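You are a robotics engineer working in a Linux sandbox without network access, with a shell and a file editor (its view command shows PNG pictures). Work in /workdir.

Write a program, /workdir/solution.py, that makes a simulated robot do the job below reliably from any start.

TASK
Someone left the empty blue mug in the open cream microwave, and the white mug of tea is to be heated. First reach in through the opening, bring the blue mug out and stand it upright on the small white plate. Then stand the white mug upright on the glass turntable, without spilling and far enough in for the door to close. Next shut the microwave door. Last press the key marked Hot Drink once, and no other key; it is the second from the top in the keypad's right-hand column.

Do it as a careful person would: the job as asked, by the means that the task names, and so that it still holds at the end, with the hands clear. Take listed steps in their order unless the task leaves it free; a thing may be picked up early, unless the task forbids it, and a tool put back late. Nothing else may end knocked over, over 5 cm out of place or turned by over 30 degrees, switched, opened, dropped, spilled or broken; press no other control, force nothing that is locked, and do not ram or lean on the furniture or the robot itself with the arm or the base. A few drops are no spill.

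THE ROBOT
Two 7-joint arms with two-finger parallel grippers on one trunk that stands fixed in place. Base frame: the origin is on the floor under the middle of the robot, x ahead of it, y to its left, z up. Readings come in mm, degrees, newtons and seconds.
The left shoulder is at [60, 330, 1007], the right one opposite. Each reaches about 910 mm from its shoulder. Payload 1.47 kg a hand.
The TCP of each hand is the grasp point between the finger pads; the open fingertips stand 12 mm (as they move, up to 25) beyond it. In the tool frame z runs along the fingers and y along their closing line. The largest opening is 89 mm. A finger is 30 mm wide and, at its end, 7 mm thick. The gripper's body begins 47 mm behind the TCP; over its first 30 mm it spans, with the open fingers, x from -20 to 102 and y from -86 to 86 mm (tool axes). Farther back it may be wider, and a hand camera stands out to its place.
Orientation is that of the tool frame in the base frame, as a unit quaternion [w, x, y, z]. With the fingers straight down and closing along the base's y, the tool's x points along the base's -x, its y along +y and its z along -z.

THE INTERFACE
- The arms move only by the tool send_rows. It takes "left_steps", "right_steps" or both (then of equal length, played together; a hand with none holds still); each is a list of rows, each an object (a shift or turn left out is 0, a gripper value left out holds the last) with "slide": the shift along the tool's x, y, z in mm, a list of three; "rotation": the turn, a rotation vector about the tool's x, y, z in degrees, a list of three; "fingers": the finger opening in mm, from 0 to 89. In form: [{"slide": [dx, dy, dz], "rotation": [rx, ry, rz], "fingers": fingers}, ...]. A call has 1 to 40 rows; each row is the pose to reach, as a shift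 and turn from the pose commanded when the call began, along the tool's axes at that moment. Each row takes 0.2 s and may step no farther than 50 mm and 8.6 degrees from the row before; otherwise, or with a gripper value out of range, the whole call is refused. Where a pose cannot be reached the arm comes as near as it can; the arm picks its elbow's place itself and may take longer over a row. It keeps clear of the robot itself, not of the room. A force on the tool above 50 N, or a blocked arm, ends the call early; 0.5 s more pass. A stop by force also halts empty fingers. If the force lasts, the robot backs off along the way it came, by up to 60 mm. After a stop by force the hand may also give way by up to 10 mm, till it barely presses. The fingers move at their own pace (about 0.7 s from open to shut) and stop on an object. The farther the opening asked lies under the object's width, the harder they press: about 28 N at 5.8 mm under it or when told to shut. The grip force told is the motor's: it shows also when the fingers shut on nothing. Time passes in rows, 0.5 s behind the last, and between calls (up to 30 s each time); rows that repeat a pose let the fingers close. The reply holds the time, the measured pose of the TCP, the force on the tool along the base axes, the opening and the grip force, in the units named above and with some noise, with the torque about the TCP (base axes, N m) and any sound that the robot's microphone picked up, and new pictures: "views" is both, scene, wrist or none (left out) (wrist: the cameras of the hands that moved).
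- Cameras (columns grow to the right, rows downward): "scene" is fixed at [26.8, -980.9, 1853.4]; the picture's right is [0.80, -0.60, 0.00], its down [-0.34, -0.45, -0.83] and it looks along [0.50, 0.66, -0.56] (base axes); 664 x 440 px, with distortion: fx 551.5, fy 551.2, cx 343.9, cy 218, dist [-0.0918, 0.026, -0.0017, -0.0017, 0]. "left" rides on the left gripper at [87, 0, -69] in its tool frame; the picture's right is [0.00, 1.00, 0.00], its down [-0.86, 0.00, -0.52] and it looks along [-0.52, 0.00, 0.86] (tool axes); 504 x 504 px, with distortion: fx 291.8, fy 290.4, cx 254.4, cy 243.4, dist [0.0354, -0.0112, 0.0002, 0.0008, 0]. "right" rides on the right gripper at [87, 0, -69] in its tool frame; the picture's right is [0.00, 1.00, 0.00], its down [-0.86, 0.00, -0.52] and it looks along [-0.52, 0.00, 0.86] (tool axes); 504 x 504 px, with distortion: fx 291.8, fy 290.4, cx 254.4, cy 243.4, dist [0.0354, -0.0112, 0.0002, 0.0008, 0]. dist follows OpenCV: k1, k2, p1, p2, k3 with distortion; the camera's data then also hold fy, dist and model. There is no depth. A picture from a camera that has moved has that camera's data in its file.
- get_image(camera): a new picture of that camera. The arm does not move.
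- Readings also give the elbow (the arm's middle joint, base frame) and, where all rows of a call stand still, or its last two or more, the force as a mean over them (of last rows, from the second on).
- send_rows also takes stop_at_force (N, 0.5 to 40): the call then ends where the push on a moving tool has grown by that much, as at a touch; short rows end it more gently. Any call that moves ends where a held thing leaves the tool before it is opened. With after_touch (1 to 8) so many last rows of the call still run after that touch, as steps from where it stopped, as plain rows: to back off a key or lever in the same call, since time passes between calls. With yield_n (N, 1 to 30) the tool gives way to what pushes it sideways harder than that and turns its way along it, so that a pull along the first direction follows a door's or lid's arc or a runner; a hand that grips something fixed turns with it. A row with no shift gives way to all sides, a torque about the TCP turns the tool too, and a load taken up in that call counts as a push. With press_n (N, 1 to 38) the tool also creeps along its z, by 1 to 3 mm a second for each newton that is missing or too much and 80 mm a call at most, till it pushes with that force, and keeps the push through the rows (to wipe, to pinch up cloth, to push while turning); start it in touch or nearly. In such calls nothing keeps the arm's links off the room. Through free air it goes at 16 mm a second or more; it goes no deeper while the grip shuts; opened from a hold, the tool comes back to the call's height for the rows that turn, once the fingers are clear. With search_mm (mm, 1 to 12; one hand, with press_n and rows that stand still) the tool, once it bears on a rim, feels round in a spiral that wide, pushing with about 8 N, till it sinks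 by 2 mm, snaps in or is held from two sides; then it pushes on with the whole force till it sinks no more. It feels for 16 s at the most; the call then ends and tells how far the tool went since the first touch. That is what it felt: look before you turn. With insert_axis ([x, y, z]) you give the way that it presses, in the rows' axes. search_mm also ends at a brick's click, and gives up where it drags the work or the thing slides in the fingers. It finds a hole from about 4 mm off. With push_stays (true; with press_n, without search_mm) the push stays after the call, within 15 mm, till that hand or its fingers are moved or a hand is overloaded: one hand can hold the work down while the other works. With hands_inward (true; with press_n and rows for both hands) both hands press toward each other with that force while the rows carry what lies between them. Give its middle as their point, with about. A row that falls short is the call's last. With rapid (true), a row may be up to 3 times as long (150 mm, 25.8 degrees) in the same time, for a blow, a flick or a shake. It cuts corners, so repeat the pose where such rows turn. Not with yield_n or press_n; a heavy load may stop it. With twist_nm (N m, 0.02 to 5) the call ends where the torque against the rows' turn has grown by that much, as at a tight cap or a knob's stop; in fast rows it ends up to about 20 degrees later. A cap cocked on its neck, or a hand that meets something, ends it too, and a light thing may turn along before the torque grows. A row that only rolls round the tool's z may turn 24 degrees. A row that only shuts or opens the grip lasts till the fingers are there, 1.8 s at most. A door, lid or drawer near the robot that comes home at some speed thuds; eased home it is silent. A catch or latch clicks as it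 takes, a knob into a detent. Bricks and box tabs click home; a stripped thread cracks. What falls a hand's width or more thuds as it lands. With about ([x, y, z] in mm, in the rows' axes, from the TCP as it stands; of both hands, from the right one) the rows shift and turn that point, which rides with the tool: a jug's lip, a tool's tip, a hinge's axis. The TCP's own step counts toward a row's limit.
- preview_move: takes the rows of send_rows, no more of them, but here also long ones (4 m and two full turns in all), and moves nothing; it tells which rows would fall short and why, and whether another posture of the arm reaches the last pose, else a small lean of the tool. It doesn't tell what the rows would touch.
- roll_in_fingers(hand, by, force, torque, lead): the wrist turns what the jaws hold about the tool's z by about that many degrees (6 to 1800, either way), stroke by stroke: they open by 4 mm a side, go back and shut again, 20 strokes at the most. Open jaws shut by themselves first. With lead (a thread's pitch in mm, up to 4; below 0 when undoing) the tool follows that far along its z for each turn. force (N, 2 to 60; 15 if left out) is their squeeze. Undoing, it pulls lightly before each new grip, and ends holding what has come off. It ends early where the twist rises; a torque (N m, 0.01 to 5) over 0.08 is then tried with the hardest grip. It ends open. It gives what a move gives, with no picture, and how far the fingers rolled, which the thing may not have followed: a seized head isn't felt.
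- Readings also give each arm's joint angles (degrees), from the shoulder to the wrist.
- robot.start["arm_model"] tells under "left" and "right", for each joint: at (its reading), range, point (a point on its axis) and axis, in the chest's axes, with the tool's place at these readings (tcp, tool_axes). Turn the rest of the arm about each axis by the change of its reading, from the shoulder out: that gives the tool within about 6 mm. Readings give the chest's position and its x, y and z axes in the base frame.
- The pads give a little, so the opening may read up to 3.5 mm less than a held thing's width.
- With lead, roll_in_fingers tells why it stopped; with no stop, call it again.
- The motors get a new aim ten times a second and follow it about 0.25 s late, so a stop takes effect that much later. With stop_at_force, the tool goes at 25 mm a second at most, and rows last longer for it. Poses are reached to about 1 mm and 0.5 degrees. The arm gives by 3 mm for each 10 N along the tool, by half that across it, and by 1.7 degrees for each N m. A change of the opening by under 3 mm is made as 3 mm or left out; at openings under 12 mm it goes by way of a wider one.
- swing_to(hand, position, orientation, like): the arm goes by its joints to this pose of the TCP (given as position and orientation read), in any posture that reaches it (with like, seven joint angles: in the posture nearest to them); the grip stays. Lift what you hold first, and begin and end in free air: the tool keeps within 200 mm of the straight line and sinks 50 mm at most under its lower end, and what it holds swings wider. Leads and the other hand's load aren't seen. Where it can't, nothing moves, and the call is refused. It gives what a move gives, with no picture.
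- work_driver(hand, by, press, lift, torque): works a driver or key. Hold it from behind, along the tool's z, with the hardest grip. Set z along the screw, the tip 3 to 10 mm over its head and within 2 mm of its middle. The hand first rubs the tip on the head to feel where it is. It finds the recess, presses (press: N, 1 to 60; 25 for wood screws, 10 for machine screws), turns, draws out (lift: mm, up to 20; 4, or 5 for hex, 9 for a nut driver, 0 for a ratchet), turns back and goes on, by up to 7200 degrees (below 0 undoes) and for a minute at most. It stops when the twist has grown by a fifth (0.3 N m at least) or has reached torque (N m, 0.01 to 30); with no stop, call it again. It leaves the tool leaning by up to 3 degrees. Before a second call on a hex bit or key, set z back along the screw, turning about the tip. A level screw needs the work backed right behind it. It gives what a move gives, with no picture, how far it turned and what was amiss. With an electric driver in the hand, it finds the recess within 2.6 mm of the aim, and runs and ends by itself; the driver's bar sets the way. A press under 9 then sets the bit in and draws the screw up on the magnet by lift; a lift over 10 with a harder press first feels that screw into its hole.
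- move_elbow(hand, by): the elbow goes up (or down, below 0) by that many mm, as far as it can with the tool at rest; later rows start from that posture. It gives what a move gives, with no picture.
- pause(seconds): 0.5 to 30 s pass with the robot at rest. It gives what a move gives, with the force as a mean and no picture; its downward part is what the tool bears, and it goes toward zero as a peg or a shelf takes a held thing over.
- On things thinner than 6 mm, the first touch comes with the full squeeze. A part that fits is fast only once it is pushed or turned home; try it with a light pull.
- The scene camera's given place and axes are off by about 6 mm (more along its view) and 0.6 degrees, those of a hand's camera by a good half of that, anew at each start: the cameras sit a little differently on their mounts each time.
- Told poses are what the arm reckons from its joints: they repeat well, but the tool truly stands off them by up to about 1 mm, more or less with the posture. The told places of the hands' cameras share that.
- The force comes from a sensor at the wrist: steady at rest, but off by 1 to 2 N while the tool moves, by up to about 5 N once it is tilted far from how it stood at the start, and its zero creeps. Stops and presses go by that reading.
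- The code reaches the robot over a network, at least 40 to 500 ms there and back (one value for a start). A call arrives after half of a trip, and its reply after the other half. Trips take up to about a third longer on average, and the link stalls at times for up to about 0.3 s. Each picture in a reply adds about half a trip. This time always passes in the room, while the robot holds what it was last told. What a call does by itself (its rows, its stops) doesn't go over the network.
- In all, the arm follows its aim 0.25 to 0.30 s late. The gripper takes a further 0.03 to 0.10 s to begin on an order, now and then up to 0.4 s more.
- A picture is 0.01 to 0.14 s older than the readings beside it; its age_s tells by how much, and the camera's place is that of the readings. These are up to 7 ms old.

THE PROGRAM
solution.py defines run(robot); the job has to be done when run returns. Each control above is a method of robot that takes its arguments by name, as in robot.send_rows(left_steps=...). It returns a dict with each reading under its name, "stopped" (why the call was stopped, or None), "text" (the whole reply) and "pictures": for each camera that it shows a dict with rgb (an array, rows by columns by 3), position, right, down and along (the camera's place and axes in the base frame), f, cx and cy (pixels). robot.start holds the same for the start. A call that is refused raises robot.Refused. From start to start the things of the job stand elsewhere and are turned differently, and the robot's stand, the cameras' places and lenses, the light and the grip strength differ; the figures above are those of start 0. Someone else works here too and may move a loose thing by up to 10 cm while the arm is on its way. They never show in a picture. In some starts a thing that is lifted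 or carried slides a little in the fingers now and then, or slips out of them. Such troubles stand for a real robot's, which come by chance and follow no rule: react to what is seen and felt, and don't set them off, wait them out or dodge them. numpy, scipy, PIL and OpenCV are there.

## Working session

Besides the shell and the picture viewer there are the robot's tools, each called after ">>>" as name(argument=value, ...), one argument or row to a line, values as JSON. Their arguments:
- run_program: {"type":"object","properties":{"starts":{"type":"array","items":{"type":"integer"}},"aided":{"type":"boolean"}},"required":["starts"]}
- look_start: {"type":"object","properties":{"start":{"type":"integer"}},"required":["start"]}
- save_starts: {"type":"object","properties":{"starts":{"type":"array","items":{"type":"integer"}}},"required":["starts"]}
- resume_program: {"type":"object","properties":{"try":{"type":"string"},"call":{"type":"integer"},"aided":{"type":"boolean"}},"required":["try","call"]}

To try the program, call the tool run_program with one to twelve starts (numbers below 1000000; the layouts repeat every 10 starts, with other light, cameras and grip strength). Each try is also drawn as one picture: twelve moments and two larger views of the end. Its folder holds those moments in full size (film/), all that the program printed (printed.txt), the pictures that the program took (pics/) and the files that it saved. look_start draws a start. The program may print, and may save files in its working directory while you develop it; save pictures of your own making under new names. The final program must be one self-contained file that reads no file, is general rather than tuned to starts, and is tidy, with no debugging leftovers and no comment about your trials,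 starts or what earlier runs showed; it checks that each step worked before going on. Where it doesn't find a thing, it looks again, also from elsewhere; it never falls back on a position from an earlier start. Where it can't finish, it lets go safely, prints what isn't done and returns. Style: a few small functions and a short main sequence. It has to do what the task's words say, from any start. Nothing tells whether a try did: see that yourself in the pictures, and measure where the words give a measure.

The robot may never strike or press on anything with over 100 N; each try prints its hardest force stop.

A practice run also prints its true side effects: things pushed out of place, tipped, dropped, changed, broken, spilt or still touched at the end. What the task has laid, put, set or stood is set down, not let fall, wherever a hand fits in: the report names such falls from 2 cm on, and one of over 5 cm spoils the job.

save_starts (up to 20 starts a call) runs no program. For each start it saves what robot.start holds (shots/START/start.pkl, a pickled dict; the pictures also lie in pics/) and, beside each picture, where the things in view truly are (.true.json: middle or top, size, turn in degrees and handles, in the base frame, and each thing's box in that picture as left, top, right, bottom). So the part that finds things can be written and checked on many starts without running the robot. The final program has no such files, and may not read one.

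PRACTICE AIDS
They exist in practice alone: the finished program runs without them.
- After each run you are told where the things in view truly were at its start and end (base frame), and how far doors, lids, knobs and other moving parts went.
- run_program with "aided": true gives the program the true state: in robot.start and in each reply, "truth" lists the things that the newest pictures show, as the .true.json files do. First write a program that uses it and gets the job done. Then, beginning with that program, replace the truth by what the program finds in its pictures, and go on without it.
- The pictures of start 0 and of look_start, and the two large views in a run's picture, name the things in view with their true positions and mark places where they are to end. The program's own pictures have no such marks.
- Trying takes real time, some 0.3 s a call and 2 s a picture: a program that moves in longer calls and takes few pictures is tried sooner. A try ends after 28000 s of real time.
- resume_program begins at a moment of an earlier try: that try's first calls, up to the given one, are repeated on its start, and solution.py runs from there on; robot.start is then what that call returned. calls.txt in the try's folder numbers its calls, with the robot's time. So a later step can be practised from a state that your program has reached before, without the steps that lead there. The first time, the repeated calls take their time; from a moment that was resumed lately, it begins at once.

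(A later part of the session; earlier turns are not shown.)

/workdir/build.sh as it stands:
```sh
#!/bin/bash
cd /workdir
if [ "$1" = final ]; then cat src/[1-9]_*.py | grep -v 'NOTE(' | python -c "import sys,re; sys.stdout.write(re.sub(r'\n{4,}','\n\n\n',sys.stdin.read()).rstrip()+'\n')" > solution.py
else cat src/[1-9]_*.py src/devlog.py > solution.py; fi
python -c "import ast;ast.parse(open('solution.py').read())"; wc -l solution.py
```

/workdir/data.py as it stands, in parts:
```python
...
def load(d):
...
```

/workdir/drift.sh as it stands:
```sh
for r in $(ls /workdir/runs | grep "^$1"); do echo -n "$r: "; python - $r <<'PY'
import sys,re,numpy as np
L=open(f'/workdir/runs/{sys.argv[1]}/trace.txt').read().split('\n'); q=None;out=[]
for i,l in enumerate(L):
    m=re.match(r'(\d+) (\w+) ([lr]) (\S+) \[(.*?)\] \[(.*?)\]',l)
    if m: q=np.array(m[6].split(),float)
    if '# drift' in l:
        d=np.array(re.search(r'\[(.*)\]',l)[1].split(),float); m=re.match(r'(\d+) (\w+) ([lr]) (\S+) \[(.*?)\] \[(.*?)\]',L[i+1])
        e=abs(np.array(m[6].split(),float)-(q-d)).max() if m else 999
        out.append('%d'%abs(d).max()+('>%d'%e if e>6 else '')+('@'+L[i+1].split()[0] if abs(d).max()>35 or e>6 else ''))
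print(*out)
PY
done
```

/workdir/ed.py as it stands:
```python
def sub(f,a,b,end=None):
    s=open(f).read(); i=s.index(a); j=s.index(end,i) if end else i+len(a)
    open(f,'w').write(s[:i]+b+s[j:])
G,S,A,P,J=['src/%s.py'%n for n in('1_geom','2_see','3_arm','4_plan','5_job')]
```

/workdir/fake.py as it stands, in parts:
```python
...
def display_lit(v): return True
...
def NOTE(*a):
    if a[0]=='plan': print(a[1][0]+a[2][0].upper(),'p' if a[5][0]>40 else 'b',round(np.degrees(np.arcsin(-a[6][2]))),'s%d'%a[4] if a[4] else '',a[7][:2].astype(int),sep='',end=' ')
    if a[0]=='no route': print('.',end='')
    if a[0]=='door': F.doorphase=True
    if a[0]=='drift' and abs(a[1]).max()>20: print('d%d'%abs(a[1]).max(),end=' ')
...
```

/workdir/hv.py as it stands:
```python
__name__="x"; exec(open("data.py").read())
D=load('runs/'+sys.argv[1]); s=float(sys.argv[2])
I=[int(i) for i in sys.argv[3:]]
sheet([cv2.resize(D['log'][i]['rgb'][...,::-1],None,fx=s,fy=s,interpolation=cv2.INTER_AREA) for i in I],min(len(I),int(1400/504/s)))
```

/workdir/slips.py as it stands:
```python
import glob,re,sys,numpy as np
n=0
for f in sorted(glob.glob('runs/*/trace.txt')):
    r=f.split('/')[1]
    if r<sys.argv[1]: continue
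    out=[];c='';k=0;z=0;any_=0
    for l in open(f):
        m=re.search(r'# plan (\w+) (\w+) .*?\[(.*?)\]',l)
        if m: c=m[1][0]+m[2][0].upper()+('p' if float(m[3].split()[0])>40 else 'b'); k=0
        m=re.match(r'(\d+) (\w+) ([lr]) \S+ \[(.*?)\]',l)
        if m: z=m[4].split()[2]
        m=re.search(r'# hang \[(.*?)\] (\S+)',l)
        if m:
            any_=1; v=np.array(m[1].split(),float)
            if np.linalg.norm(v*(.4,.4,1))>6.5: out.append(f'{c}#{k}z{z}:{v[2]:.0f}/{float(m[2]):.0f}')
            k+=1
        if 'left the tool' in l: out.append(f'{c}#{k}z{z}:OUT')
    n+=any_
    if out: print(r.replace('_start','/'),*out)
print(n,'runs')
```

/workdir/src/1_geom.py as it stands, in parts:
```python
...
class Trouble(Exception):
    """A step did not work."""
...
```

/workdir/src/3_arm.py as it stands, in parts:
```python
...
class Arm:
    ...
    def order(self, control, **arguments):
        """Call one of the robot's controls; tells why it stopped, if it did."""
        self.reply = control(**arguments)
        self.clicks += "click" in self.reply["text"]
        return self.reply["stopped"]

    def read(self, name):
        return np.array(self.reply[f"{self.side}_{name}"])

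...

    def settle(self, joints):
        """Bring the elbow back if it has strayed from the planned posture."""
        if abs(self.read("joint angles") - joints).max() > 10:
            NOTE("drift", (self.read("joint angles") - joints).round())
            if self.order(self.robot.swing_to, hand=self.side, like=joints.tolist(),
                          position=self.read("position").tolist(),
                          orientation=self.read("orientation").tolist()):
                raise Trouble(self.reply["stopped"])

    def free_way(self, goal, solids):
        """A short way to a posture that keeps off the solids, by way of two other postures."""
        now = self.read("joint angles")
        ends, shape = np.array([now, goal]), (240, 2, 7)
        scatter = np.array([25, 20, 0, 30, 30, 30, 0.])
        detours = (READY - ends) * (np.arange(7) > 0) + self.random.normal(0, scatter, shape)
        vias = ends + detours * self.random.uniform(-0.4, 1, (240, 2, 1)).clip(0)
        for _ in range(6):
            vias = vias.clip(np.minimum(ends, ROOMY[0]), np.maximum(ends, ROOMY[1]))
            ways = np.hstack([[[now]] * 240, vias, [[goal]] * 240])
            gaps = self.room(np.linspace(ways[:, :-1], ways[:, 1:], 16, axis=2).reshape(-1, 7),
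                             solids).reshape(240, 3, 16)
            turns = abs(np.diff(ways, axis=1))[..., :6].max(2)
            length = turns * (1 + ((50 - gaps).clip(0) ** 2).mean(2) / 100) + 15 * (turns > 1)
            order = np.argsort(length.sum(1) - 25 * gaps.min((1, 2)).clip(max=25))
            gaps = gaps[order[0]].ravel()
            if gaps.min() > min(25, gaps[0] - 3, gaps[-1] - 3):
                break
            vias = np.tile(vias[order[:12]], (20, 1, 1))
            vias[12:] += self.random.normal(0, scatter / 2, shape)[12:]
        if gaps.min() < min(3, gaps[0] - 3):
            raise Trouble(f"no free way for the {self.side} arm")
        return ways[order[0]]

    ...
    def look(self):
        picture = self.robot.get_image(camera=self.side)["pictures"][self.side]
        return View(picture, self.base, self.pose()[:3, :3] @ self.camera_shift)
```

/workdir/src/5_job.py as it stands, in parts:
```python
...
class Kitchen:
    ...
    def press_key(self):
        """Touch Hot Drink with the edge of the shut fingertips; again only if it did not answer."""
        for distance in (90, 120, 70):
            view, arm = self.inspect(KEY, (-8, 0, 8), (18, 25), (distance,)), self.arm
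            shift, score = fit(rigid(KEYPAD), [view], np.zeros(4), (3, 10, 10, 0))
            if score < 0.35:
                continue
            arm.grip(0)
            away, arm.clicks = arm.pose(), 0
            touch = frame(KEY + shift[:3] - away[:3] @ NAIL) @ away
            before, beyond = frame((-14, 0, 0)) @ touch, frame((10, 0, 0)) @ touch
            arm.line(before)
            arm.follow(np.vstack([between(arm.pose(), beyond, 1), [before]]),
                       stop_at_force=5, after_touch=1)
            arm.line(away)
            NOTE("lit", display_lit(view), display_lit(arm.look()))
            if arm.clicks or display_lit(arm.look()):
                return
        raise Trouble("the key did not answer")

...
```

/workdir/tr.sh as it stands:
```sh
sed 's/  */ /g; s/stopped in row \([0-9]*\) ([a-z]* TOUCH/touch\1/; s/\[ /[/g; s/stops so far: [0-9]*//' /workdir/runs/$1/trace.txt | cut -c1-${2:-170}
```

```bash
cd /workdir; cat data.py; python - <<'EOF'
__name__="x"; exec(open("data.py").read())
D=load('runs/021_start107'); print(len(D['log']))
EOF
rm -f viz/a.png; python hv.py 021_start107 0.55 25 26 33 35 36
```

```text
import pickle,glob,sys
exec(open('src/1_geom.py').read()); exec(open('src/2_see.py').read())
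import dev
from vis import draw
def toolpose(p):
    h=p['cam'];T=frame(p['read'][h+'_position']);T[:3,:3]=Rotation.from_quat(p['read'][h+'_orientation'],scalar_first=True).as_matrix();return T
YAW=-0.7
def load(d):
    D=pickle.load(open(d+'/log.pkl','rb')); n=int(d.split('start')[1]); o,y=dev.frame(n)
    D['base']=np.linalg.inv(frame(o,y+YAW)); D['n']=n; D['shift']={}
    for h in('left','right'):
        P=[p for p in D['log'] if p['cam']==h and p['read'][h+'_gripper_width']>88][:4]
        if not P: continue
        V=[View(p,np.linalg.inv(toolpose(p))) for p in P]
        D['shift'][h]=-fit(lambda t,e:FINGERS+t[:,None,None],V,np.zeros(3),[10]*3)[0]
    return D
def view(D,i,extra=0):
    p=D['log'][i]; return View(p,D['base'],(D['base']@toolpose(p))[:3,:3]@(D['shift'][p['cam']]+extra))
def true(D,i):
    T={}
    for t in D['log'][i]['truth'] or []:
        if t['name'] in('mug','side plate'):
            a=np.radians(t['yaw']); k=18*(t['name']=='mug')
            f=(D['base']@np.r_[np.array(t['centre'][:2])-k*np.array([np.cos(a),np.sin(a)]),t['foot_top_z'][0],1])[:3]
            T['plate' if not k else 'blue' if f[2]>900 else 'white']=np.r_[f,t['yaw']+heading(D['base'][:,0])]
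    return T
def vortho(v,o,u,w,W,H,s):
    a,b=np.meshgrid((np.arange(int(W*s))+.5)/s,(np.arange(int(H*s))+.5)/s)
    return np.uint8(sample(v.rgb,v.project(np.array(o)+a[...,None]*np.array(u)+b[...,None]*np.array(w)))[...,::-1].clip(0,255)).copy()
def show(v,S,s=1,c=None,half=126):
    im=cv2.resize(np.uint8(v.rgb[...,::-1].clip(0,255)),None,fx=s,fy=s,interpolation=cv2.INTER_CUBIC)
    im=draw(v,S,s,im)
    if c is not None:
        p=v.project(np.array(c,float))*s; im=cv2.getRectSubPix(im,(2*half,2*half),(float(p.real),float(p.imag)))
    return im
def sheet(ims,n,name='viz/a.png'):
    ims=list(ims)+[np.zeros_like(ims[0])]*(-len(ims)%n)
    cv2.imwrite(name,np.vstack([np.hstack(ims[j:j+n]) for j in range(0,len(ims),n)]))
if __name__=='__main__':
    pickle.dump([load(d) for d in sorted(glob.glob('runs/005_*'))],open('set5.pkl','wb'))
def lin(f,n):
    b=f(np.zeros(n)); A=np.array([f(e)-b for e in np.eye(n)]); return lambda T,e:b+np.tensordot(T,A,1)
39
```

View /workdir/viz/a.png

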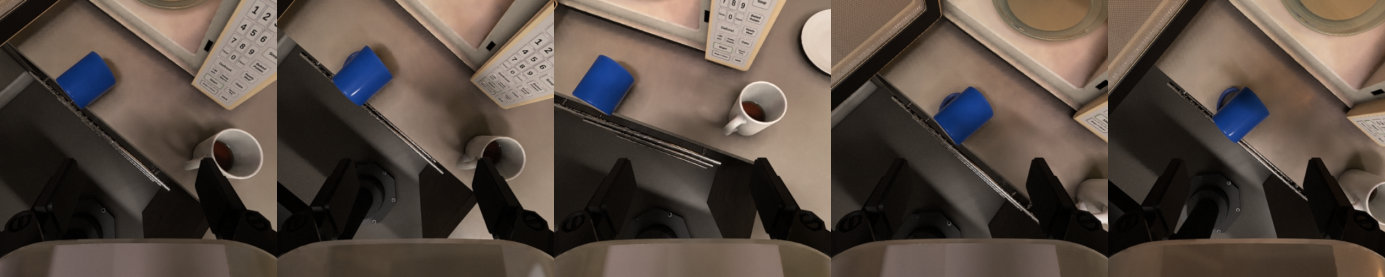

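```bash
cd /workdir; cat > e_tmp.py <<'EOF'
from ed import *
sub(A,'''    def settle(self, joints):''','''    def settle(self, joints):
        """Bring the elbow back if it has strayed from the planned posture."""
        strayed = abs(self.read("joint angles") - joints).max()
        if strayed > 10: NOTE("drift", (self.read("joint angles") - joints).round())
        here = {name: self.read(name).tolist() for name in ("position", "orientation")}
        try:
            if strayed > 10 and self.order(self.robot.swing_to, hand=self.side,
                                           like=joints.tolist(), **here):
                raise Trouble(self.reply["stopped"])
        except self.robot.Refused:
            if strayed > 45:
                raise

''','    def free_way')
sub(J,'''            NOTE("lit", display_lit(view), display_lit(arm.look()))
            if arm.clicks or display_lit(arm.look()):''','''            NOTE("lit", display_lit(view), display_lit(arm.look()))
            if display_lit(arm.look()) or arm.clicks:''')
EOF
python e_tmp.py; rm e_tmp.py; ./build.sh
```

```text
1004 solution.py
```

>>> run_program(
  starts=[110,111,112,113,114,115,116,117,118,119,125,127],
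)

```text
start 110: the program ran to its end; ended at 376 s after 164 calls; force stops 0; side effects: none; picture: runs/024_start110/film.png
truly, at the start (base frame, mm): mug middle [813.0, 244.0, 996.0], turned -160.0 degrees; side plate middle [796.0, -323.0, 880.0], turned -83.0 degrees; mug middle [552.0, -201.0, 917.0], turned -118.0 degrees; microwave turntable top [892.0, 257.0, 948.0], turned -90.0 degrees; microwave door middle [537.0, 447.0, 1039.0], turned to 90.0 degrees (shut 0.0, open 100.0); hot drink key middle [714.0, -17.0, 1068.0], slid to -0.0 (shut 0.0, open 1.0)
truly, at the end (base frame, mm): mug middle [783.0, -315.0, 924.0], turned 151.0 degrees; side plate middle [796.0, -323.0, 880.0], turned -83.0 degrees; mug middle [874.0, 224.0, 996.0], turned -31.0 degrees; microwave door middle [738.0, 254.0, 1039.0], turned to 0.0 degrees (shut 0.0, open 100.0); hot drink key middle [714.0, -17.0, 1068.0], slid to -0.0 (shut 0.0, open 1.0)
truly, parts that move: microwave door turns from 0 (shut) to 100 (open) degrees: 90 at the start, -0 to 90 on the way, 0 at the end; hot drink key slides from 0 (shut) to 1 (open) mm: -0 at the start, -0 to -0 on the way, -0 at the end; reheat key slides from 0 (shut) to 1 (open) mm: -0 at the start, -0 to -0 on the way, -0 at the end; power level key slides from 0 (shut) to 1 (open) mm: -0 at the start, -0 to -0 on the way, -0 at the end; three key slides from 0 (shut) to 1 (open) mm: -0 at the start, -0 to -0 on the way, -0 at the end; one key slides from 0 (shut) to 1 (open) mm: -0 at the start, -0 to -0 on the way, -0 at the end; two key slides from 0 (shut) to 1 (open) mm: -0 at the start, -0 to -0 on the way, -0 at the end; four key slides from 0 (shut) to 1 (open) mm: -0 at the start, -0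 to -0 on the way, -0 at the end

start 111: the program ran to its end; ended at 321 s after 156 calls; force stops 0; side effects: none; picture: runs/024_start111/film.png
truly, at the start (base frame, mm): mug middle [763.0, 294.0, 996.0], turned -160.0 degrees; side plate middle [763.0, -216.0, 880.0], turned 73.0 degrees; mug middle [523.0, -187.0, 917.0], turned 126.0 degrees; microwave door middle [487.0, 497.0, 1039.0], turned to 90.0 degrees (shut 0.0, open 100.0); hot drink key middle [664.0, 33.0, 1068.0], slid to -0.0 (shut 0.0, open 1.0); reheat key middle [664.0, 33.0, 1094.0], slid to -0.0 (shut 0.0, open 1.0); three key middle [664.0, 56.0, 1076.0], slid to -0.0 (shut 0.0, open 1.0); power level key middle [665.0, 70.0, 1096.0], slid to -0.0 (shut 0.0, open 1.0); soup key middle [664.0, 33.0, 1045.0], slid to -0.0 (shut 0.0, open 1.0); two key middle [665.0, 70.0, 1076.0], slid to -0.0 (shut 0.0, open 1.0); six key middle [664.0, 56.0, 1056.0], slid to -0.0 (shut 0.0, open 1.0); baked potato key middle [664.0, 33.0, 1023.0], slid to -0.0 (shut 0.0, open 1.0); one key middle [665.0, 84.0, 1076.0], slid to -0.0 (shut 0.0, open 1.0); five key middle [665.0, 70.0, 1056.0], slid to -0.0 (shut 0.0, open 1.0); nine key middle [664.0, 56.0, 1035.0], slid to -0.0 (shut 0.0, open 1.0); four key middle [665.0, 84.0, 1056.0], slid to -0.0 (shut 0.0, open 1.0)
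truly, at the end (base frame, mm): mug middle [752.0, -207.0, 924.0], turned 138.0 degrees; side plate middle [763.0, -216.0, 880.0], turned 73.0 degrees; mug middle [820.0, 289.0, 996.0], turned 21.0 degrees; microwave door middle [688.0, 304.0, 1039.0], turned to 0.0 degrees (shut 0.0, open 100.0); hot drink key middle [664.0, 33.0, 1068.0], slid to -0.0 (shut 0.0, open 1.0); left wall cupboard door middle [659.0, 325.0, 1758.0], turned to 0.0 degrees (shut 0.0, open 108.0)
truly, parts that move: microwave door turns from 0 (shut) to 100 (open) degrees: 90 at the start, -0 to 90 on the way, 0 at the end; hot drink key slides from 0 (shut) to 1 (open) mm: -0 at the start, -0 to -0 on the way, -0 at the end; reheat key slides from 0 (shut) to 1 (open) mm: -0 at the start, -0 to -0 on the way, -0 at the end; three key slides from 0 (shut) to 1 (open) mm: -0 at the start, -0 to -0 on the way, -0 at the end; power level key slides from 0 (shut) to 1 (open) mm: -0 at the start, -0 to -0 on the way, -0 at the end; soup key slides from 0 (shut) to 1 (open) mm: -0 at the start, -0 to -0 on the way, -0 at the end; two key slides from 0 (shut) to 1 (open) mm: -0 at the start, -0 to -0 on the way, -0 at the end; six key slides from 0 (shut) to 1 (open) mm: -0 at the start, -0 to -0 on the way, -0 at the end

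start 112: the program ran to its end; ended at 374 s after 162 calls; force stops 0; side effects: none; picture: runs/024_start112/film.png
truly, at the start (base frame, mm): mug middle [763.0, 294.0, 996.0], turned -160.0 degrees; side plate middle [801.0, -256.0, 880.0], turned 73.0 degrees; mug middle [552.0, -119.0, 917.0], turned 81.0 degrees; microwave door middle [487.0, 497.0, 1039.0], turned to 90.0 degrees (shut 0.0, open 100.0); hot drink key middle [664.0, 33.0, 1068.0], slid to -0.0 (shut 0.0, open 1.0); reheat key middle [664.0, 33.0, 1094.0], slid to -0.0 (shut 0.0, open 1.0); power level key middle [665.0, 70.0, 1096.0], slid to -0.0 (shut 0.0, open 1.0); three key middle [664.0, 56.0, 1076.0], slid to -0.0 (shut 0.0, open 1.0); two key middle [665.0, 70.0, 1076.0], slid to -0.0 (shut 0.0, open 1.0); soup key middle [664.0, 33.0, 1045.0], slid to -0.0 (shut 0.0, open 1.0); six key middle [664.0, 56.0, 1056.0], slid to -0.0 (shut 0.0, open 1.0); one key middle [665.0, 84.0, 1076.0], slid to -0.0 (shut 0.0, open 1.0); five key middle [665.0, 70.0, 1056.0], slid to -0.0 (shut 0.0, open 1.0); four key middle [665.0, 84.0, 1056.0], slid to -0.0 (shut 0.0, open 1.0); nine key middle [664.0, 56.0, 1035.0], slid to -0.0 (shut 0.0, open 1.0); baked potato key middle [664.0, 33.0, 1023.0], slid to -0.0 (shut 0.0, open 1.0)
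truly, at the end (base frame, mm): mug middle [788.0, -247.0, 924.0], turned 150.0 degrees; side plate middle [801.0, -256.0, 880.0], turned 73.0 degrees; mug middle [825.0, 281.0, 996.0], turned 1.0 degrees; microwave door middle [688.0, 304.0, 1039.0], turned to 0.0 degrees (shut 0.0, open 100.0); hot drink key middle [664.0, 33.0, 1068.0], slid to -0.0 (shut 0.0, open 1.0); left wall cupboard door middle [659.0, 325.0, 1758.0], turned to 0.0 degrees (shut 0.0, open 108.0)
truly, parts that move: microwave door turns from 0 (shut) to 100 (open) degrees: 90 at the start, -0 to 90 on the way, 0 at the end; hot drink key slides from 0 (shut) to 1 (open) mm: -0 at the start, -0 to -0 on the way, -0 at the end; reheat key slides from 0 (shut) to 1 (open) mm: -0 at the start, -0 to -0 on the way, -0 at the end; power level key slides from 0 (shut) to 1 (open) mm: -0 at the start, -0 to -0 on the way, -0 at the end; three key slides from 0 (shut) to 1 (open) mm: -0 at the start, -0 to -0 on the way, -0 at the end; two key slides from 0 (shut) to 1 (open) mm: -0 at the start, -0 to -0 on the way, -0 at the end; soup key slides from 0 (shut) to 1 (open) mm: -0 at the start, -0 to -0 on the way, -0 at the end; six key slides from 0 (shut) to 1 (open) mm: -0 at the start, -0 to -0 on the way, -0 at the end

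start 113: the program ran to its end; ended at 392 s after 162 calls; force stops 0; side effects: none; picture: runs/024_start113/film.png
truly, at the start (base frame, mm): mug middle [863.0, 294.0, 996.0], turned -160.0 degrees; side plate middle [830.0, -226.0, 880.0], turned -180.0 degrees; mug middle [610.0, -171.0, 917.0], turned 142.0 degrees; microwave door middle [587.0, 497.0, 1039.0], turned to 90.0 degrees (shut 0.0, open 100.0); hot drink key middle [764.0, 33.0, 1068.0], slid to -0.0 (shut 0.0, open 1.0); reheat key middle [764.0, 33.0, 1094.0], slid to -0.0 (shut 0.0, open 1.0); power level key middle [765.0, 70.0, 1096.0], slid to -0.0 (shut 0.0, open 1.0); three key middle [764.0, 56.0, 1076.0], slid to -0.0 (shut 0.0, open 1.0); two key middle [765.0, 70.0, 1076.0], slid to -0.0 (shut 0.0, open 1.0); soup key middle [764.0, 33.0, 1045.0], slid to -0.0 (shut 0.0, open 1.0); six key middle [764.0, 56.0, 1056.0], slid to -0.0 (shut 0.0, open 1.0); one key middle [765.0, 84.0, 1076.0], slid to -0.0 (shut 0.0, open 1.0); five key middle [765.0, 70.0, 1056.0], slid to -0.0 (shut 0.0, open 1.0); baked potato key middle [764.0, 33.0, 1023.0], slid to -0.0 (shut 0.0, open 1.0); nine key middle [764.0, 56.0, 1035.0], slid to -0.0 (shut 0.0, open 1.0); four key middle [765.0, 84.0, 1056.0], slid to -0.0 (shut 0.0, open 1.0)
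truly, at the end (base frame, mm): mug middle [806.0, -219.0, 924.0], turned 150.0 degrees; side plate middle [830.0, -226.0, 880.0], turned -180.0 degrees; mug middle [924.0, 285.0, 996.0], turned 0.0 degrees; microwave door middle [788.0, 304.0, 1039.0], turned to 0.0 degrees (shut 0.0, open 100.0); hot drink key middle [764.0, 33.0, 1068.0], slid to -0.0 (shut 0.0, open 1.0)
truly, parts that move: microwave door turns from 0 (shut) to 100 (open) degrees: 90 at the start, -0 to 90 on the way, 0 at the end; hot drink key slides from 0 (shut) to 1 (open) mm: -0 at the start, -0 to -0 on the way, -0 at the end; reheat key slides from 0 (shut) to 1 (open) mm: -0 at the start, -0 to -0 on the way, -0 at the end; power level key slides from 0 (shut) to 1 (open) mm: -0 at the start, -0 to -0 on the way, -0 at the end; three key slides from 0 (shut) to 1 (open) mm: -0 at the start, -0 to -0 on the way, -0 at the end; two key slides from 0 (shut) to 1 (open) mm: -0 at the start, -0 to -0 on the way, -0 at the end; soup key slides from 0 (shut) to 1 (open) mm: -0 at the start, -0 to -0 on the way, -0 at the end; six key slides from 0 (shut) to 1 (open) mm: -0 at the start, -0 to -0 on the way, -0 at the end

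start 114: the program ran to its end; ended at 338 s after 161 calls; force stops 0; side effects: none; picture: runs/024_start114/film.png
truly, at the start (base frame, mm): mug middle [763.0, 294.0, 996.0], turned -160.0 degrees; side plate middle [756.0, -203.0, 880.0], turned -8.0 degrees; mug middle [543.0, -115.0, 917.0], turned 148.0 degrees; microwave door middle [487.0, 497.0, 1039.0], turned to 90.0 degrees (shut 0.0, open 100.0); hot drink key middle [664.0, 33.0, 1068.0], slid to -0.0 (shut 0.0, open 1.0); reheat key middle [664.0, 33.0, 1094.0], slid to -0.0 (shut 0.0, open 1.0); power level key middle [665.0, 70.0, 1096.0], slid to -0.0 (shut 0.0, open 1.0); three key middle [664.0, 56.0, 1076.0], slid to -0.0 (shut 0.0, open 1.0); soup key middle [664.0, 33.0, 1045.0], slid to -0.0 (shut 0.0, open 1.0); two key middle [665.0, 70.0, 1076.0], slid to -0.0 (shut 0.0, open 1.0); six key middle [664.0, 56.0, 1056.0], slid to -0.0 (shut 0.0, open 1.0); one key middle [665.0, 84.0, 1076.0], slid to -0.0 (shut 0.0, open 1.0); five key middle [665.0, 70.0, 1056.0], slid to -0.0 (shut 0.0, open 1.0); baked potato key middle [664.0, 33.0, 1023.0], slid to -0.0 (shut 0.0, open 1.0); nine key middle [664.0, 56.0, 1035.0], slid to -0.0 (shut 0.0, open 1.0); four key middle [665.0, 84.0, 1056.0], slid to -0.0 (shut 0.0, open 1.0)
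truly, at the end (base frame, mm): mug middle [741.0, -197.0, 924.0], turned 160.0 degrees; side plate middle [756.0, -203.0, 880.0], turned -8.0 degrees; mug middle [818.0, 272.0, 996.0], turned -41.0 degrees; microwave door middle [688.0, 304.0, 1039.0], turned to 0.0 degrees (shut 0.0, open 100.0); hot drink key middle [664.0, 33.0, 1068.0], slid to -0.0 (shut 0.0, open 1.0); left wall cupboard door middle [659.0, 325.0, 1758.0], turned to 0.0 degrees (shut 0.0, open 108.0)
truly, parts that move: microwave door turns from 0 (shut) to 100 (open) degrees: 90 at the start, -0 to 90 on the way, 0 at the end; hot drink key slides from 0 (shut) to 1 (open) mm: -0 at the start, -0 to -0 on the way, -0 at the end; reheat key slides from 0 (shut) to 1 (open) mm: -0 at the start, -0 to -0 on the way, -0 at the end; power level key slides from 0 (shut) to 1 (open) mm: -0 at the start, -0 to -0 on the way, -0 at the end; three key slides from 0 (shut) to 1 (open) mm: -0 at the start, -0 to -0 on the way, -0 at the end; soup key slides from 0 (shut) to 1 (open) mm: -0 at the start, -0 to -0 on the way, -0 at the end; two key slides from 0 (shut) to 1 (open) mm: -0 at the start, -0 to -0 on the way, -0 at the end; six key slides from 0 (shut) to 1 (open) mm: -0 at the start, -0 to -0 on the way, -0 at the end

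start 115: the program ran to its end; ended at 385 s after 184 calls; force stops 0; side effects: none; picture: runs/024_start115/film.png
truly, at the start (base frame, mm): mug middle [863.0, 194.0, 996.0], turned -160.0 degrees; side plate middle [961.0, -299.0, 880.0], turned 107.0 degrees; mug middle [746.0, -202.0, 917.0], turned 77.0 degrees; microwave turntable top [942.0, 207.0, 948.0], turned -90.0 degrees; microwave door middle [587.0, 397.0, 1039.0], turned to 90.0 degrees (shut 0.0, open 100.0); hot drink key middle [764.0, -67.0, 1068.0], slid to -0.0 (shut 0.0, open 1.0); reheat key middle [764.0, -67.0, 1094.0], slid to -0.0 (shut 0.0, open 1.0); power level key middle [765.0, -30.0, 1096.0], slid to -0.0 (shut 0.0, open 1.0); three key middle [764.0, -44.0, 1076.0], slid to -0.0 (shut 0.0, open 1.0); two key middle [765.0, -30.0, 1076.0], slid to -0.0 (shut 0.0, open 1.0); one key middle [765.0, -16.0, 1076.0], slid to -0.0 (shut 0.0, open 1.0); six key middle [764.0, -44.0, 1056.0], slid to -0.0 (shut 0.0, open 1.0); soup key middle [764.0, -67.0, 1045.0], slid to -0.0 (shut 0.0, open 1.0); five key middle [765.0, -30.0, 1056.0], slid to -0.0 (shut 0.0, open 1.0); four key middle [765.0, -16.0, 1056.0], slid to -0.0 (shut 0.0, open 1.0); nine key middle [764.0, -44.0, 1035.0], slid to -0.0 (shut 0.0, open 1.0)
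truly, at the end (base frame, mm): mug middle [947.0, -306.0, 924.0], turned -161.0 degrees; side plate middle [961.0, -299.0, 880.0], turned 107.0 degrees; mug middle [919.0, 195.0, 996.0], turned 40.0 degrees; microwave door middle [788.0, 204.0, 1039.0], turned to 0.0 degrees (shut 0.0, open 100.0); hot drink key middle [764.0, -67.0, 1068.0], slid to -0.0 (shut 0.0, open 1.0)
truly, parts that move: microwave door turns from 0 (shut) to 100 (open) degrees: 90 at the start, -0 to 90 on the way, 0 at the end; hot drink key slides from 0 (shut) to 1 (open) mm: -0 at the start, -0 to -0 on the way, -0 at the end; reheat key slides from 0 (shut) to 1 (open) mm: -0 at the start, -0 to -0 on the way, -0 at the end; power level key slides from 0 (shut) to 1 (open) mm: -0 at the start, -0 to -0 on the way, -0 at the end; three key slides from 0 (shut) to 1 (open) mm: -0 at the start, -0 to -0 on the way, -0 at the end; two key slides from 0 (shut) to 1 (open) mm: -0 at the start, -0 to -0 on the way, -0 at the end; one key slides from 0 (shut) to 1 (open) mm: -0 at the start, -0 to -0 on the way, -0 at the end; six key slides from 0 (shut) to 1 (open) mm: -0 at the start, -0 to -0 on the way, -0 at the end

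start 116: the program ran to its end; ended at 357 s after 151 calls; force stops 0; side effects: none; picture: runs/024_start116/film.png
truly, at the start (base frame, mm): mug middle [763.0, 194.0, 996.0], turned -160.0 degrees; side plate middle [943.0, -307.0, 880.0], turned 78.0 degrees; mug middle [580.0, -130.0, 917.0], turned -127.0 degrees; microwave door middle [487.0, 397.0, 1039.0], turned to 90.0 degrees (shut 0.0, open 100.0); hot drink key middle [664.0, -67.0, 1068.0], slid to -0.0 (shut 0.0, open 1.0); tall cupboard door middle [509.0, 821.0, 1150.0], turned to 0.0 degrees (shut 0.0, open 92.0); reheat key middle [664.0, -67.0, 1094.0], slid to -0.0 (shut 0.0, open 1.0); power level key middle [665.0, -30.0, 1096.0], slid to -0.0 (shut 0.0, open 1.0); three key middle [664.0, -44.0, 1076.0], slid to -0.0 (shut 0.0, open 1.0); two key middle [665.0, -30.0, 1076.0], slid to -0.0 (shut 0.0, open 1.0); one key middle [665.0, -16.0, 1076.0], slid to -0.0 (shut 0.0, open 1.0); six key middle [664.0, -44.0, 1056.0], slid to -0.0 (shut 0.0, open 1.0); five key middle [665.0, -30.0, 1056.0], slid to -0.0 (shut 0.0, open 1.0); soup key middle [664.0, -67.0, 1045.0], slid to -0.0 (shut 0.0, open 1.0); four key middle [665.0, -16.0, 1056.0], slid to -0.0 (shut 0.0, open 1.0); nine key middle [664.0, -44.0, 1035.0], slid to -0.0 (shut 0.0, open 1.0)
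truly, at the end (base frame, mm): mug middle [923.0, -303.0, 924.0], turned 162.0 degrees; side plate middle [943.0, -307.0, 880.0], turned 78.0 degrees; microwave door middle [688.0, 204.0, 1039.0], turned to 0.0 degrees (shut 0.0, open 100.0); hot drink key middle [664.0, -67.0, 1068.0], slid to -0.0 (shut 0.0, open 1.0); left wall cupboard door middle [659.0, 225.0, 1758.0], turned to 0.0 degrees (shut 0.0, open 108.0)
truly, parts that move: microwave door turns from 0 (shut) to 100 (open) degrees: 90 at the start, -0 to 90 on the way, 0 at the end; hot drink key slides from 0 (shut) to 1 (open) mm: -0 at the start, -0 to -0 on the way, -0 at the end; tall cupboard door turns from 0 (shut) to 92 (open) degrees: 0 at the start, 0 to 0 on the way, 0 at the end; reheat key slides from 0 (shut) to 1 (open) mm: -0 at the start, -0 to -0 on the way, -0 at the end; power level key slides from 0 (shut) to 1 (open) mm: -0 at the start, -0 to -0 on the way, -0 at the end; three key slides from 0 (shut) to 1 (open) mm: -0 at the start, -0 to -0 on the way, -0 at the end; two key slides from 0 (shut) to 1 (open) mm: -0 at the start, -0 to -0 on the way, -0 at the end; one key slides from 0 (shut) to 1 (open) mm: -0 at the start, -0 to -0 on the way, -0 at the end

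start 117: the program ran to its end; ended at 421 s after 182 calls; force stops 0; side effects: none; picture: runs/024_start117/film.png
truly, at the start (base frame, mm): mug middle [863.0, 194.0, 996.0], turned -160.0 degrees; side plate middle [931.0, -291.0, 880.0], turned -130.0 degrees; mug middle [656.0, -118.0, 917.0], turned 146.0 degrees; microwave door middle [587.0, 397.0, 1039.0], turned to 90.0 degrees (shut 0.0, open 100.0); hot drink key middle [764.0, -67.0, 1068.0], slid to -0.0 (shut 0.0, open 1.0); reheat key middle [764.0, -67.0, 1094.0], slid to -0.0 (shut 0.0, open 1.0); power level key middle [765.0, -30.0, 1096.0], slid to -0.0 (shut 0.0, open 1.0); three key middle [764.0, -44.0, 1076.0], slid to -0.0 (shut 0.0, open 1.0); two key middle [765.0, -30.0, 1076.0], slid to -0.0 (shut 0.0, open 1.0); one key middle [765.0, -16.0, 1076.0], slid to -0.0 (shut 0.0, open 1.0); six key middle [764.0, -44.0, 1056.0], slid to -0.0 (shut 0.0, open 1.0); soup key middle [764.0, -67.0, 1045.0], slid to -0.0 (shut 0.0, open 1.0); five key middle [765.0, -30.0, 1056.0], slid to -0.0 (shut 0.0, open 1.0); four key middle [765.0, -16.0, 1056.0], slid to -0.0 (shut 0.0, open 1.0); nine key middle [764.0, -44.0, 1035.0], slid to -0.0 (shut 0.0, open 1.0); baked potato key middle [764.0, -67.0, 1023.0], slid to -0.0 (shut 0.0, open 1.0)
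truly, at the end (base frame, mm): mug middle [912.0, -293.0, 924.0], turned 179.0 degrees; side plate middle [931.0, -291.0, 880.0], turned -130.0 degrees; mug middle [924.0, 196.0, 996.0], turned -32.0 degrees; microwave door middle [788.0, 204.0, 1039.0], turned to 0.0 degrees (shut 0.0, open 100.0); hot drink key middle [764.0, -67.0, 1068.0], slid to -0.0 (shut 0.0, open 1.0)
truly, parts that move: microwave door turns from 0 (shut) to 100 (open) degrees: 90 at the start, -0 to 90 on the way, 0 at the end; hot drink key slides from 0 (shut) to 1 (open) mm: -0 at the start, -0 to -0 on the way, -0 at the end; reheat key slides from 0 (shut) to 1 (open) mm: -0 at the start, -0 to -0 on the way, -0 at the end; power level key slides from 0 (shut) to 1 (open) mm: -0 at the start, -0 to -0 on the way, -0 at the end; three key slides from 0 (shut) to 1 (open) mm: -0 at the start, -0 to -0 on the way, -0 at the end; two key slides from 0 (shut) to 1 (open) mm: -0 at the start, -0 to -0 on the way, -0 at the end; one key slides from 0 (shut) to 1 (open) mm: -0 at the start, -0 to -0 on the way, -0 at the end; six key slides from 0 (shut) to 1 (open) mm: -0 at the start, -0 to -0 on the way, -0 at the end

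start 118: the program ran to its end; ended at 5 s after 4 calls; force stops 0; side effects: none; picture: runs/024_start118/film.png
truly, at the start (base frame, mm): mug middle [473.0, 748.0, 996.0], turned -115.0 degrees; side plate middle [915.0, 371.0, 880.0], turned -114.0 degrees; mug middle [565.0, 324.0, 917.0], turned 113.0 degrees; microwave turntable top [520.0, 813.0, 948.0], turned -45.0 degrees; microwave door middle [134.0, 696.0, 1039.0], turned to 90.0 degrees (shut 0.0, open 100.0); hot drink key middle [587.0, 493.0, 1068.0], slid to -0.0 (shut 0.0, open 1.0); power level key middle [562.0, 520.0, 1096.0], slid to -0.0 (shut 0.0, open 1.0); one key middle [552.0, 530.0, 1076.0], slid to -0.0 (shut 0.0, open 1.0); two key middle [562.0, 520.0, 1076.0], slid to -0.0 (shut 0.0, open 1.0); reheat key middle [587.0, 493.0, 1094.0], slid to -0.0 (shut 0.0, open 1.0); three key middle [571.0, 510.0, 1076.0], slid to -0.0 (shut 0.0, open 1.0); four key middle [552.0, 530.0, 1056.0], slid to -0.0 (shut 0.0, open 1.0); five key middle [562.0, 520.0, 1056.0], slid to -0.0 (shut 0.0, open 1.0); six key middle [571.0, 510.0, 1056.0], slid to -0.0 (shut 0.0, open 1.0); seven key middle [552.0, 530.0, 1035.0], slid to -0.0 (shut 0.0, open 1.0); eight key middle [562.0, 520.0, 1035.0], slid to -0.0 (shut 0.0, open 1.0)
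truly, at the end (base frame, mm): mug middle [473.0, 748.0, 996.0], turned -115.0 degrees; side plate middle [915.0, 371.0, 880.0], turned -114.0 degrees; mug middle [565.0, 324.0, 917.0], turned 113.0 degrees; microwave turntable top [520.0, 813.0, 948.0], turned -45.0 degrees; microwave door middle [134.0, 696.0, 1039.0], turned to 90.0 degrees (shut 0.0, open 100.0); hot drink key middle [587.0, 493.0, 1068.0], slid to -0.0 (shut 0.0, open 1.0); power level key middle [562.0, 520.0, 1096.0], slid to -0.0 (shut 0.0, open 1.0); one key middle [552.0, 530.0, 1076.0], slid to -0.0 (shut 0.0, open 1.0); two key middle [562.0, 520.0, 1076.0], slid to -0.0 (shut 0.0, open 1.0); reheat key middle [587.0, 493.0, 1094.0], slid to -0.0 (shut 0.0, open 1.0); three key middle [571.0, 510.0, 1076.0], slid to -0.0 (shut 0.0, open 1.0); four key middle [552.0, 530.0, 1056.0], slid to -0.0 (shut 0.0, open 1.0); five key middle [562.0, 520.0, 1056.0], slid to -0.0 (shut 0.0, open 1.0); six key middle [571.0, 510.0, 1056.0], slid to -0.0 (shut 0.0, open 1.0); seven key middle [552.0, 530.0, 1035.0], slid to -0.0 (shut 0.0, open 1.0); eight key middle [562.0, 520.0, 1035.0], slid to -0.0 (shut 0.0, open 1.0)
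truly, parts that move: microwave door turns from 0 (shut) to 100 (open) degrees: 90 at the start, 90 to 90 on the way, 90 at the end; hot drink key slides from 0 (shut) to 1 (open) mm: -0 at the start, -0 to -0 on the way, -0 at the end; power level key slides from 0 (shut) to 1 (open) mm: -0 at the start, -0 to -0 on the way, -0 at the end; one key slides from 0 (shut) to 1 (open) mm: -0 at the start, -0 to -0 on the way, -0 at the end; two key slides from 0 (shut) to 1 (open) mm: -0 at the start, -0 to -0 on the way, -0 at the end; reheat key slides from 0 (shut) to 1 (open) mm: -0 at the start, -0 to -0 on the way, -0 at the end; three key slides from 0 (shut) to 1 (open) mm: -0 at the start, -0 to -0 on the way, -0 at the end; four key slides from 0 (shut) to 1 (open) mm: -0 at the start, -0 to -0 on the way, -0 at the end
Stopped: row 1 steps farther than a row can; nothing moved. Not done: find the microwave, the mugs and the plate; stand the blue mug on the plate; stand the white mug on the turntable; shut the door; press Hot Drink

start 119: the program ran to its end; ended at 409 s after 180 calls; force stops 0; side effects: none; picture: runs/024_start119/film.png
truly, at the start (base frame, mm): mug middle [763.0, 294.0, 996.0], turned -160.0 degrees; side plate middle [935.0, -266.0, 880.0], turned -176.0 degrees; mug middle [574.0, -90.0, 917.0], turned -97.0 degrees; microwave door middle [487.0, 497.0, 1039.0], turned to 90.0 degrees (shut 0.0, open 100.0); hot drink key middle [664.0, 33.0, 1068.0], slid to -0.0 (shut 0.0, open 1.0); reheat key middle [664.0, 33.0, 1094.0], slid to -0.0 (shut 0.0, open 1.0); power level key middle [665.0, 70.0, 1096.0], slid to -0.0 (shut 0.0, open 1.0); three key middle [664.0, 56.0, 1076.0], slid to -0.0 (shut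 0.0, open 1.0); soup key middle [664.0, 33.0, 1045.0], slid to -0.0 (shut 0.0, open 1.0); two key middle [665.0, 70.0, 1076.0], slid to -0.0 (shut 0.0, open 1.0); six key middle [664.0, 56.0, 1056.0], slid to -0.0 (shut 0.0, open 1.0); one key middle [665.0, 84.0, 1076.0], slid to -0.0 (shut 0.0, open 1.0); five key middle [665.0, 70.0, 1056.0], slid to -0.0 (shut 0.0, open 1.0); baked potato key middle [664.0, 33.0, 1023.0], slid to -0.0 (shut 0.0, open 1.0); nine key middle [664.0, 56.0, 1035.0], slid to -0.0 (shut 0.0, open 1.0); four key middle [665.0, 84.0, 1056.0], slid to -0.0 (shut 0.0, open 1.0)
truly, at the end (base frame, mm): mug middle [924.0, -269.0, 924.0], turned -177.0 degrees; side plate middle [935.0, -266.0, 880.0], turned -176.0 degrees; mug middle [824.0, 281.0, 996.0], turned -1.0 degrees; microwave turntable top [842.0, 307.0, 948.0], turned -90.0 degrees; microwave door middle [688.0, 304.0, 1039.0], turned to 0.0 degrees (shut 0.0, open 100.0); hot drink key middle [664.0, 33.0, 1068.0], slid to -0.0 (shut 0.0, open 1.0); left wall cupboard door middle [659.0, 325.0, 1758.0], turned to 0.0 degrees (shut 0.0, open 108.0)
truly, parts that move: microwave door turns from 0 (shut) to 100 (open) degrees: 90 at the start, -0 to 90 on the way, 0 at the end; hot drink key slides from 0 (shut) to 1 (open) mm: -0 at the start, -0 to -0 on the way, -0 at the end; reheat key slides from 0 (shut) to 1 (open) mm: -0 at the start, -0 to -0 on the way, -0 at the end; power level key slides from 0 (shut) to 1 (open) mm: -0 at the start, -0 to -0 on the way, -0 at the end; three key slides from 0 (shut) to 1 (open) mm: -0 at the start, -0 to -0 on the way, -0 at the end; soup key slides from 0 (shut) to 1 (open) mm: -0 at the start, -0 to -0 on the way, -0 at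 the end; two key slides from 0 (shut) to 1 (open) mm: -0 at the start, -0 to -0 on the way, -0 at the end; six key slides from 0 (shut) to 1 (open) mm: -0 at the start, -0 to -0 on the way, -0 at the end

start 125: the program ran to its end; ended at 440 s after 189 calls; force stops 0; side effects: none; picture: runs/024_start125/film.png
truly, at the start (base frame, mm): mug middle [863.0, 194.0, 996.0], turned -160.0 degrees; side plate middle [961.0, -299.0, 880.0], turned 107.0 degrees; mug middle [746.0, -202.0, 917.0], turned 77.0 degrees; microwave door middle [587.0, 397.0, 1039.0], turned to 90.0 degrees (shut 0.0, open 100.0); hot drink key middle [764.0, -67.0, 1068.0], slid to -0.0 (shut 0.0, open 1.0); reheat key middle [764.0, -67.0, 1094.0], slid to -0.0 (shut 0.0, open 1.0); power level key middle [765.0, -30.0, 1096.0], slid to -0.0 (shut 0.0, open 1.0); three key middle [764.0, -44.0, 1076.0], slid to -0.0 (shut 0.0, open 1.0); two key middle [765.0, -30.0, 1076.0], slid to -0.0 (shut 0.0, open 1.0); one key middle [765.0, -16.0, 1076.0], slid to -0.0 (shut 0.0, open 1.0); six key middle [764.0, -44.0, 1056.0], slid to -0.0 (shut 0.0, open 1.0); soup key middle [764.0, -67.0, 1045.0], slid to -0.0 (shut 0.0, open 1.0); five key middle [765.0, -30.0, 1056.0], slid to -0.0 (shut 0.0, open 1.0); four key middle [765.0, -16.0, 1056.0], slid to -0.0 (shut 0.0, open 1.0); nine key middle [764.0, -44.0, 1035.0], slid to -0.0 (shut 0.0, open 1.0); eight key middle [765.0, -30.0, 1035.0], slid to -0.0 (shut 0.0, open 1.0)
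truly, at the end (base frame, mm): mug middle [947.0, -310.0, 924.0], turned -149.0 degrees; side plate middle [961.0, -299.0, 880.0], turned 107.0 degrees; mug middle [919.0, 219.0, 996.0], turned 37.0 degrees; microwave door middle [788.0, 204.0, 1039.0], turned to 0.0 degrees (shut 0.0, open 100.0); hot drink key middle [764.0, -67.0, 1068.0], slid to -0.0 (shut 0.0, open 1.0)
truly, parts that move: microwave door turns from 0 (shut) to 100 (open) degrees: 90 at the start, -0 to 90 on the way, 0 at the end; hot drink key slides from 0 (shut) to 1 (open) mm: -0 at the start, -0 to -0 on the way, -0 at the end; reheat key slides from 0 (shut) to 1 (open) mm: -0 at the start, -0 to -0 on the way, -0 at the end; power level key slides from 0 (shut) to 1 (open) mm: -0 at the start, -0 to -0 on the way, -0 at the end; three key slides from 0 (shut) to 1 (open) mm: -0 at the start, -0 to -0 on the way, -0 at the end; two key slides from 0 (shut) to 1 (open) mm: -0 at the start, -0 to -0 on the way, -0 at the end; one key slides from 0 (shut) to 1 (open) mm: -0 at the start, -0 to -0 on the way, -0 at the end; six key slides from 0 (shut) to 1 (open) mm: -0 at the start, -0 to -0 on the way, -0 at the end

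start 127: the program ran to its end; ended at 390 s after 180 calls; force stops 0; side effects: none; picture: runs/024_start127/film.png
truly, at the start (base frame, mm): mug middle [863.0, 194.0, 996.0], turned -160.0 degrees; side plate middle [931.0, -291.0, 880.0], turned -130.0 degrees; mug middle [656.0, -118.0, 917.0], turned 146.0 degrees; microwave door middle [587.0, 397.0, 1039.0], turned to 90.0 degrees (shut 0.0, open 100.0); hot drink key middle [764.0, -67.0, 1068.0], slid to -0.0 (shut 0.0, open 1.0)
truly, at the end (base frame, mm): mug middle [913.0, -291.0, 924.0], turned 179.0 degrees; side plate middle [931.0, -291.0, 880.0], turned -130.0 degrees; microwave door middle [788.0, 204.0, 1039.0], turned to 0.0 degrees (shut 0.0, open 100.0); hot drink key middle [764.0, -67.0, 1068.0], slid to -0.0 (shut 0.0, open 1.0)
truly, parts that move: microwave door turns from 0 (shut) to 100 (open) degrees: 90 at the start, -0 to 90 on the way, 0 at the end; hot drink key slides from 0 (shut) to 1 (open) mm: -0 at the start, -0 to -0 on the way, -0 at the end; one key slides from 0 (shut) to 1 (open) mm: -0 at the start, -0 to -0 on the way, -0 at the end; power level key slides from 0 (shut) to 1 (open) mm: -0 at the start, -0 to -0 on the way, -0 at the end; two key slides from 0 (shut) to 1 (open) mm: -0 at the start, -0 to -0 on the way, -0 at the end; four key slides from 0 (shut) to 1 (open) mm: -0 at the start, -0 to -0 on the way, -0 at the end; three key slides from 0 (shut) to 1 (open) mm: -0 at the start, -0 to -0 on the way, -0 at the end; five key slides from 0 (shut) to 1 (open) mm: -0 at the start, -0 to -0 on the way, -0 at the end
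```

```bash
cd /workdir; python slips.py 024; grep -h "# lit" runs/024*/trace.txt | sort | uniq -c; bash drift.sh 024 | sed -E 's/ [0-9]+( |$)/ /g; s/ [0-9]+( |$)/ /g; s/ [0-9]+( |$)/ /g; s/ [0-9]+( |$)/ /g; s/ [0-9]+( |$)/ /g'; grep -c REFUS runs/024*/trace.txt | grep -v ':0'
```

```text
024/111 bLp#3z1001:-9/5
024/113 bRb#2z988:-5/7 wLb#5z1032:-8/0
024/116 wRb#0z959:-5/6
024/119 bRp#8z1053:-8/5
024/125 bLp#4z949:-10/6
11 runs
     11    # lit False True
024_start110: 10>10@18 37@31 19>19@33 15>7@149
024_start111: 23>8@34 10>10@45 14>14@96 11>12@143 39@145 
024_start112: 21>8@28 
024_start113: 38>8@31 16>16@109 47@136 12>12@146 
024_start114: 20>9@149 
024_start115: 12>11@18 11>11@23 15>15@25 36@39 12>12@89 
024_start116: 47@37 17>17@39 
024_start117: 10>11@18 13>13@23 18>18@25 
024_start118: 33>32@3
024_start119: 10>10@55 17>8@86 16>7@105 
024_start125: 14>14@22 16>16@24 13>8@40 12>12@93 
024_start127: 12>12@18 20>20@24 
runs/024_start118/trace.txt:1
```

```bash
cd /workdir; bash tr.sh 024_start118 150; grep -h "fell short\|falls short\|short" runs/024*/trace.txt | head -5 | cut -c1-200; python - <<'EOF'
import pickle,glob
for r in ('024_start118','023_start8','021_start108'):
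    s=pickle.load(open(f'runs/{r}/log.pkl','rb'))['start']; print(r,*[s[h+k] for h in('left','right') for k in('_position','_joint angles')])
EOF
bash tr.sh 023_start8 100 | head -12; bash tr.sh 024_start127 100 | grep -E -B3 -A2 "^24 " 
```

```text
1 send_ r 1.9 [317 43 1289] [54 27 5 19 -3 133 -124] F [-0.9 -1.1 0.7] w 88.8 0.1 
2 send_ r 3.1 [316 44 1289] [54 27 5 19 -3 133 -124] F [-0.6 0.4 0.3] w 88.8 0.1 
 # drift [15. 19. 1. -24. -1. 20. -33.]
3 swing r 4.8 [316 44 1288] [52 24 10 25 -5 131 -123] F [-0.5 -0.2 0.2] w 88.8 0.0 
4 send_rows REFUSED row 1 steps farther than a row can; nothing moved
024_start118 [371.5, 442.5, 1258.2] [-61.0, -19.5, 27.9, 83.6, 9.8, 113.5, 149.4] [317.6, 44.6, 1178.0] [50.6, -0.4, 4.9, 82.4, 0.0, 98.1, -124.5]
023_start8 [152.4, 609.2, 1277.9] [-66.2, -20.3, -3.5, 83.2, -1.4, 117.0, 110.1] [318.9, 30.6, 1177.9] [49.7, -2.6, 4.5, 84.9, 0.2, 97.8, -125.8]
021_start108 [221.4, 322.6, 1291.9] [76.1, -46.9, -18.1, 88.5, -18.8, 135.5, -130.0] [317.0, 45.8, 1177.8] [50.7, -0.2, 4.9, 82.2, 0.1, 98.1, -124.6]
1 send_ r 1.4 [319 30 1291] [51 18 6 36 -2 127 -125] F [-0.2 -0.1 -0.3] w 88.7 0.0 
2 send_ r 4.1 [394 -45 1334] [43 1 -1 55 -2 109 -91] F [0.3 -0.1 -0.8] w 88.7 0.1 
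3 send_ r 6.6 [431 -134 1367] [36 -14 -4 73 -4 92 -59] F [0.1 -0.4 -1. ] w 88.7 0.1 
 # drift [11. -0. -7. -0. -3. 0. 2.]
4 swing r 8.1 [431 -133 1367] [25 -14 3 73 -1 92 -61] F [0.6 -0.5 -1. ] w 88.7 0.1 
5 send_ r 10.5 [440 -232 1387] [14 -29 0 92 -1 75 -31] F [0.5 -0.6 -1.7] w 88.7 0.0 
6 send_ r 13.0 [416 -329 1396] [0 -45 0 110 0 58 0] F [0.6 -0.8 -1.5] w 88.7 0.2 
7 PIC 0 r ('m', 473, 747, 996, -115, 0) ('s', 915, 371, 880, -114, 0) ('m', 565, 324, 917, 113, 0)
 # fit wake [1.5 0.1 -5.2] 0.75
8 send_ l 15.4 [152 609 1289] [-66 -19 -4 79 -1 119 110] F [-0.1 0. -0.2] w 88.7 0.1 
9 send_ l 18.1 [258 587 1307] [-53 -26 0 88 1 103 78] F [-0.1 0. 0.1] w 88.7 0.0 
10 send_ l 20.5 [342 530 1330] [-40 -32 2 94 3 88 51] F [0. -0.2 -0.1] w 88.7 0.1 
22 send_ l 42.2 [677 15 1132] [27 14 8 112 32 -21 -24] F [-1.1 -1. 3.9] w 88.9 0.0 
23 send_ l 44.4 [520 -99 1099] [63 1 -20 115 -5 18 7] F [-0.2 0. 1.9] w 88.9 0.1 
 # drift [20. 0. -20. 0. 1. -1. -0.]
24 swing l 45.8 [520 -98 1100] [63 1 -20 115 -5 19 7] F [-0.7 -0.3 1.8] w 88.9 0.1 
25 PIC 5 l
 # fit search_mug [-108.2 -530.5 870. ] 0.81
```

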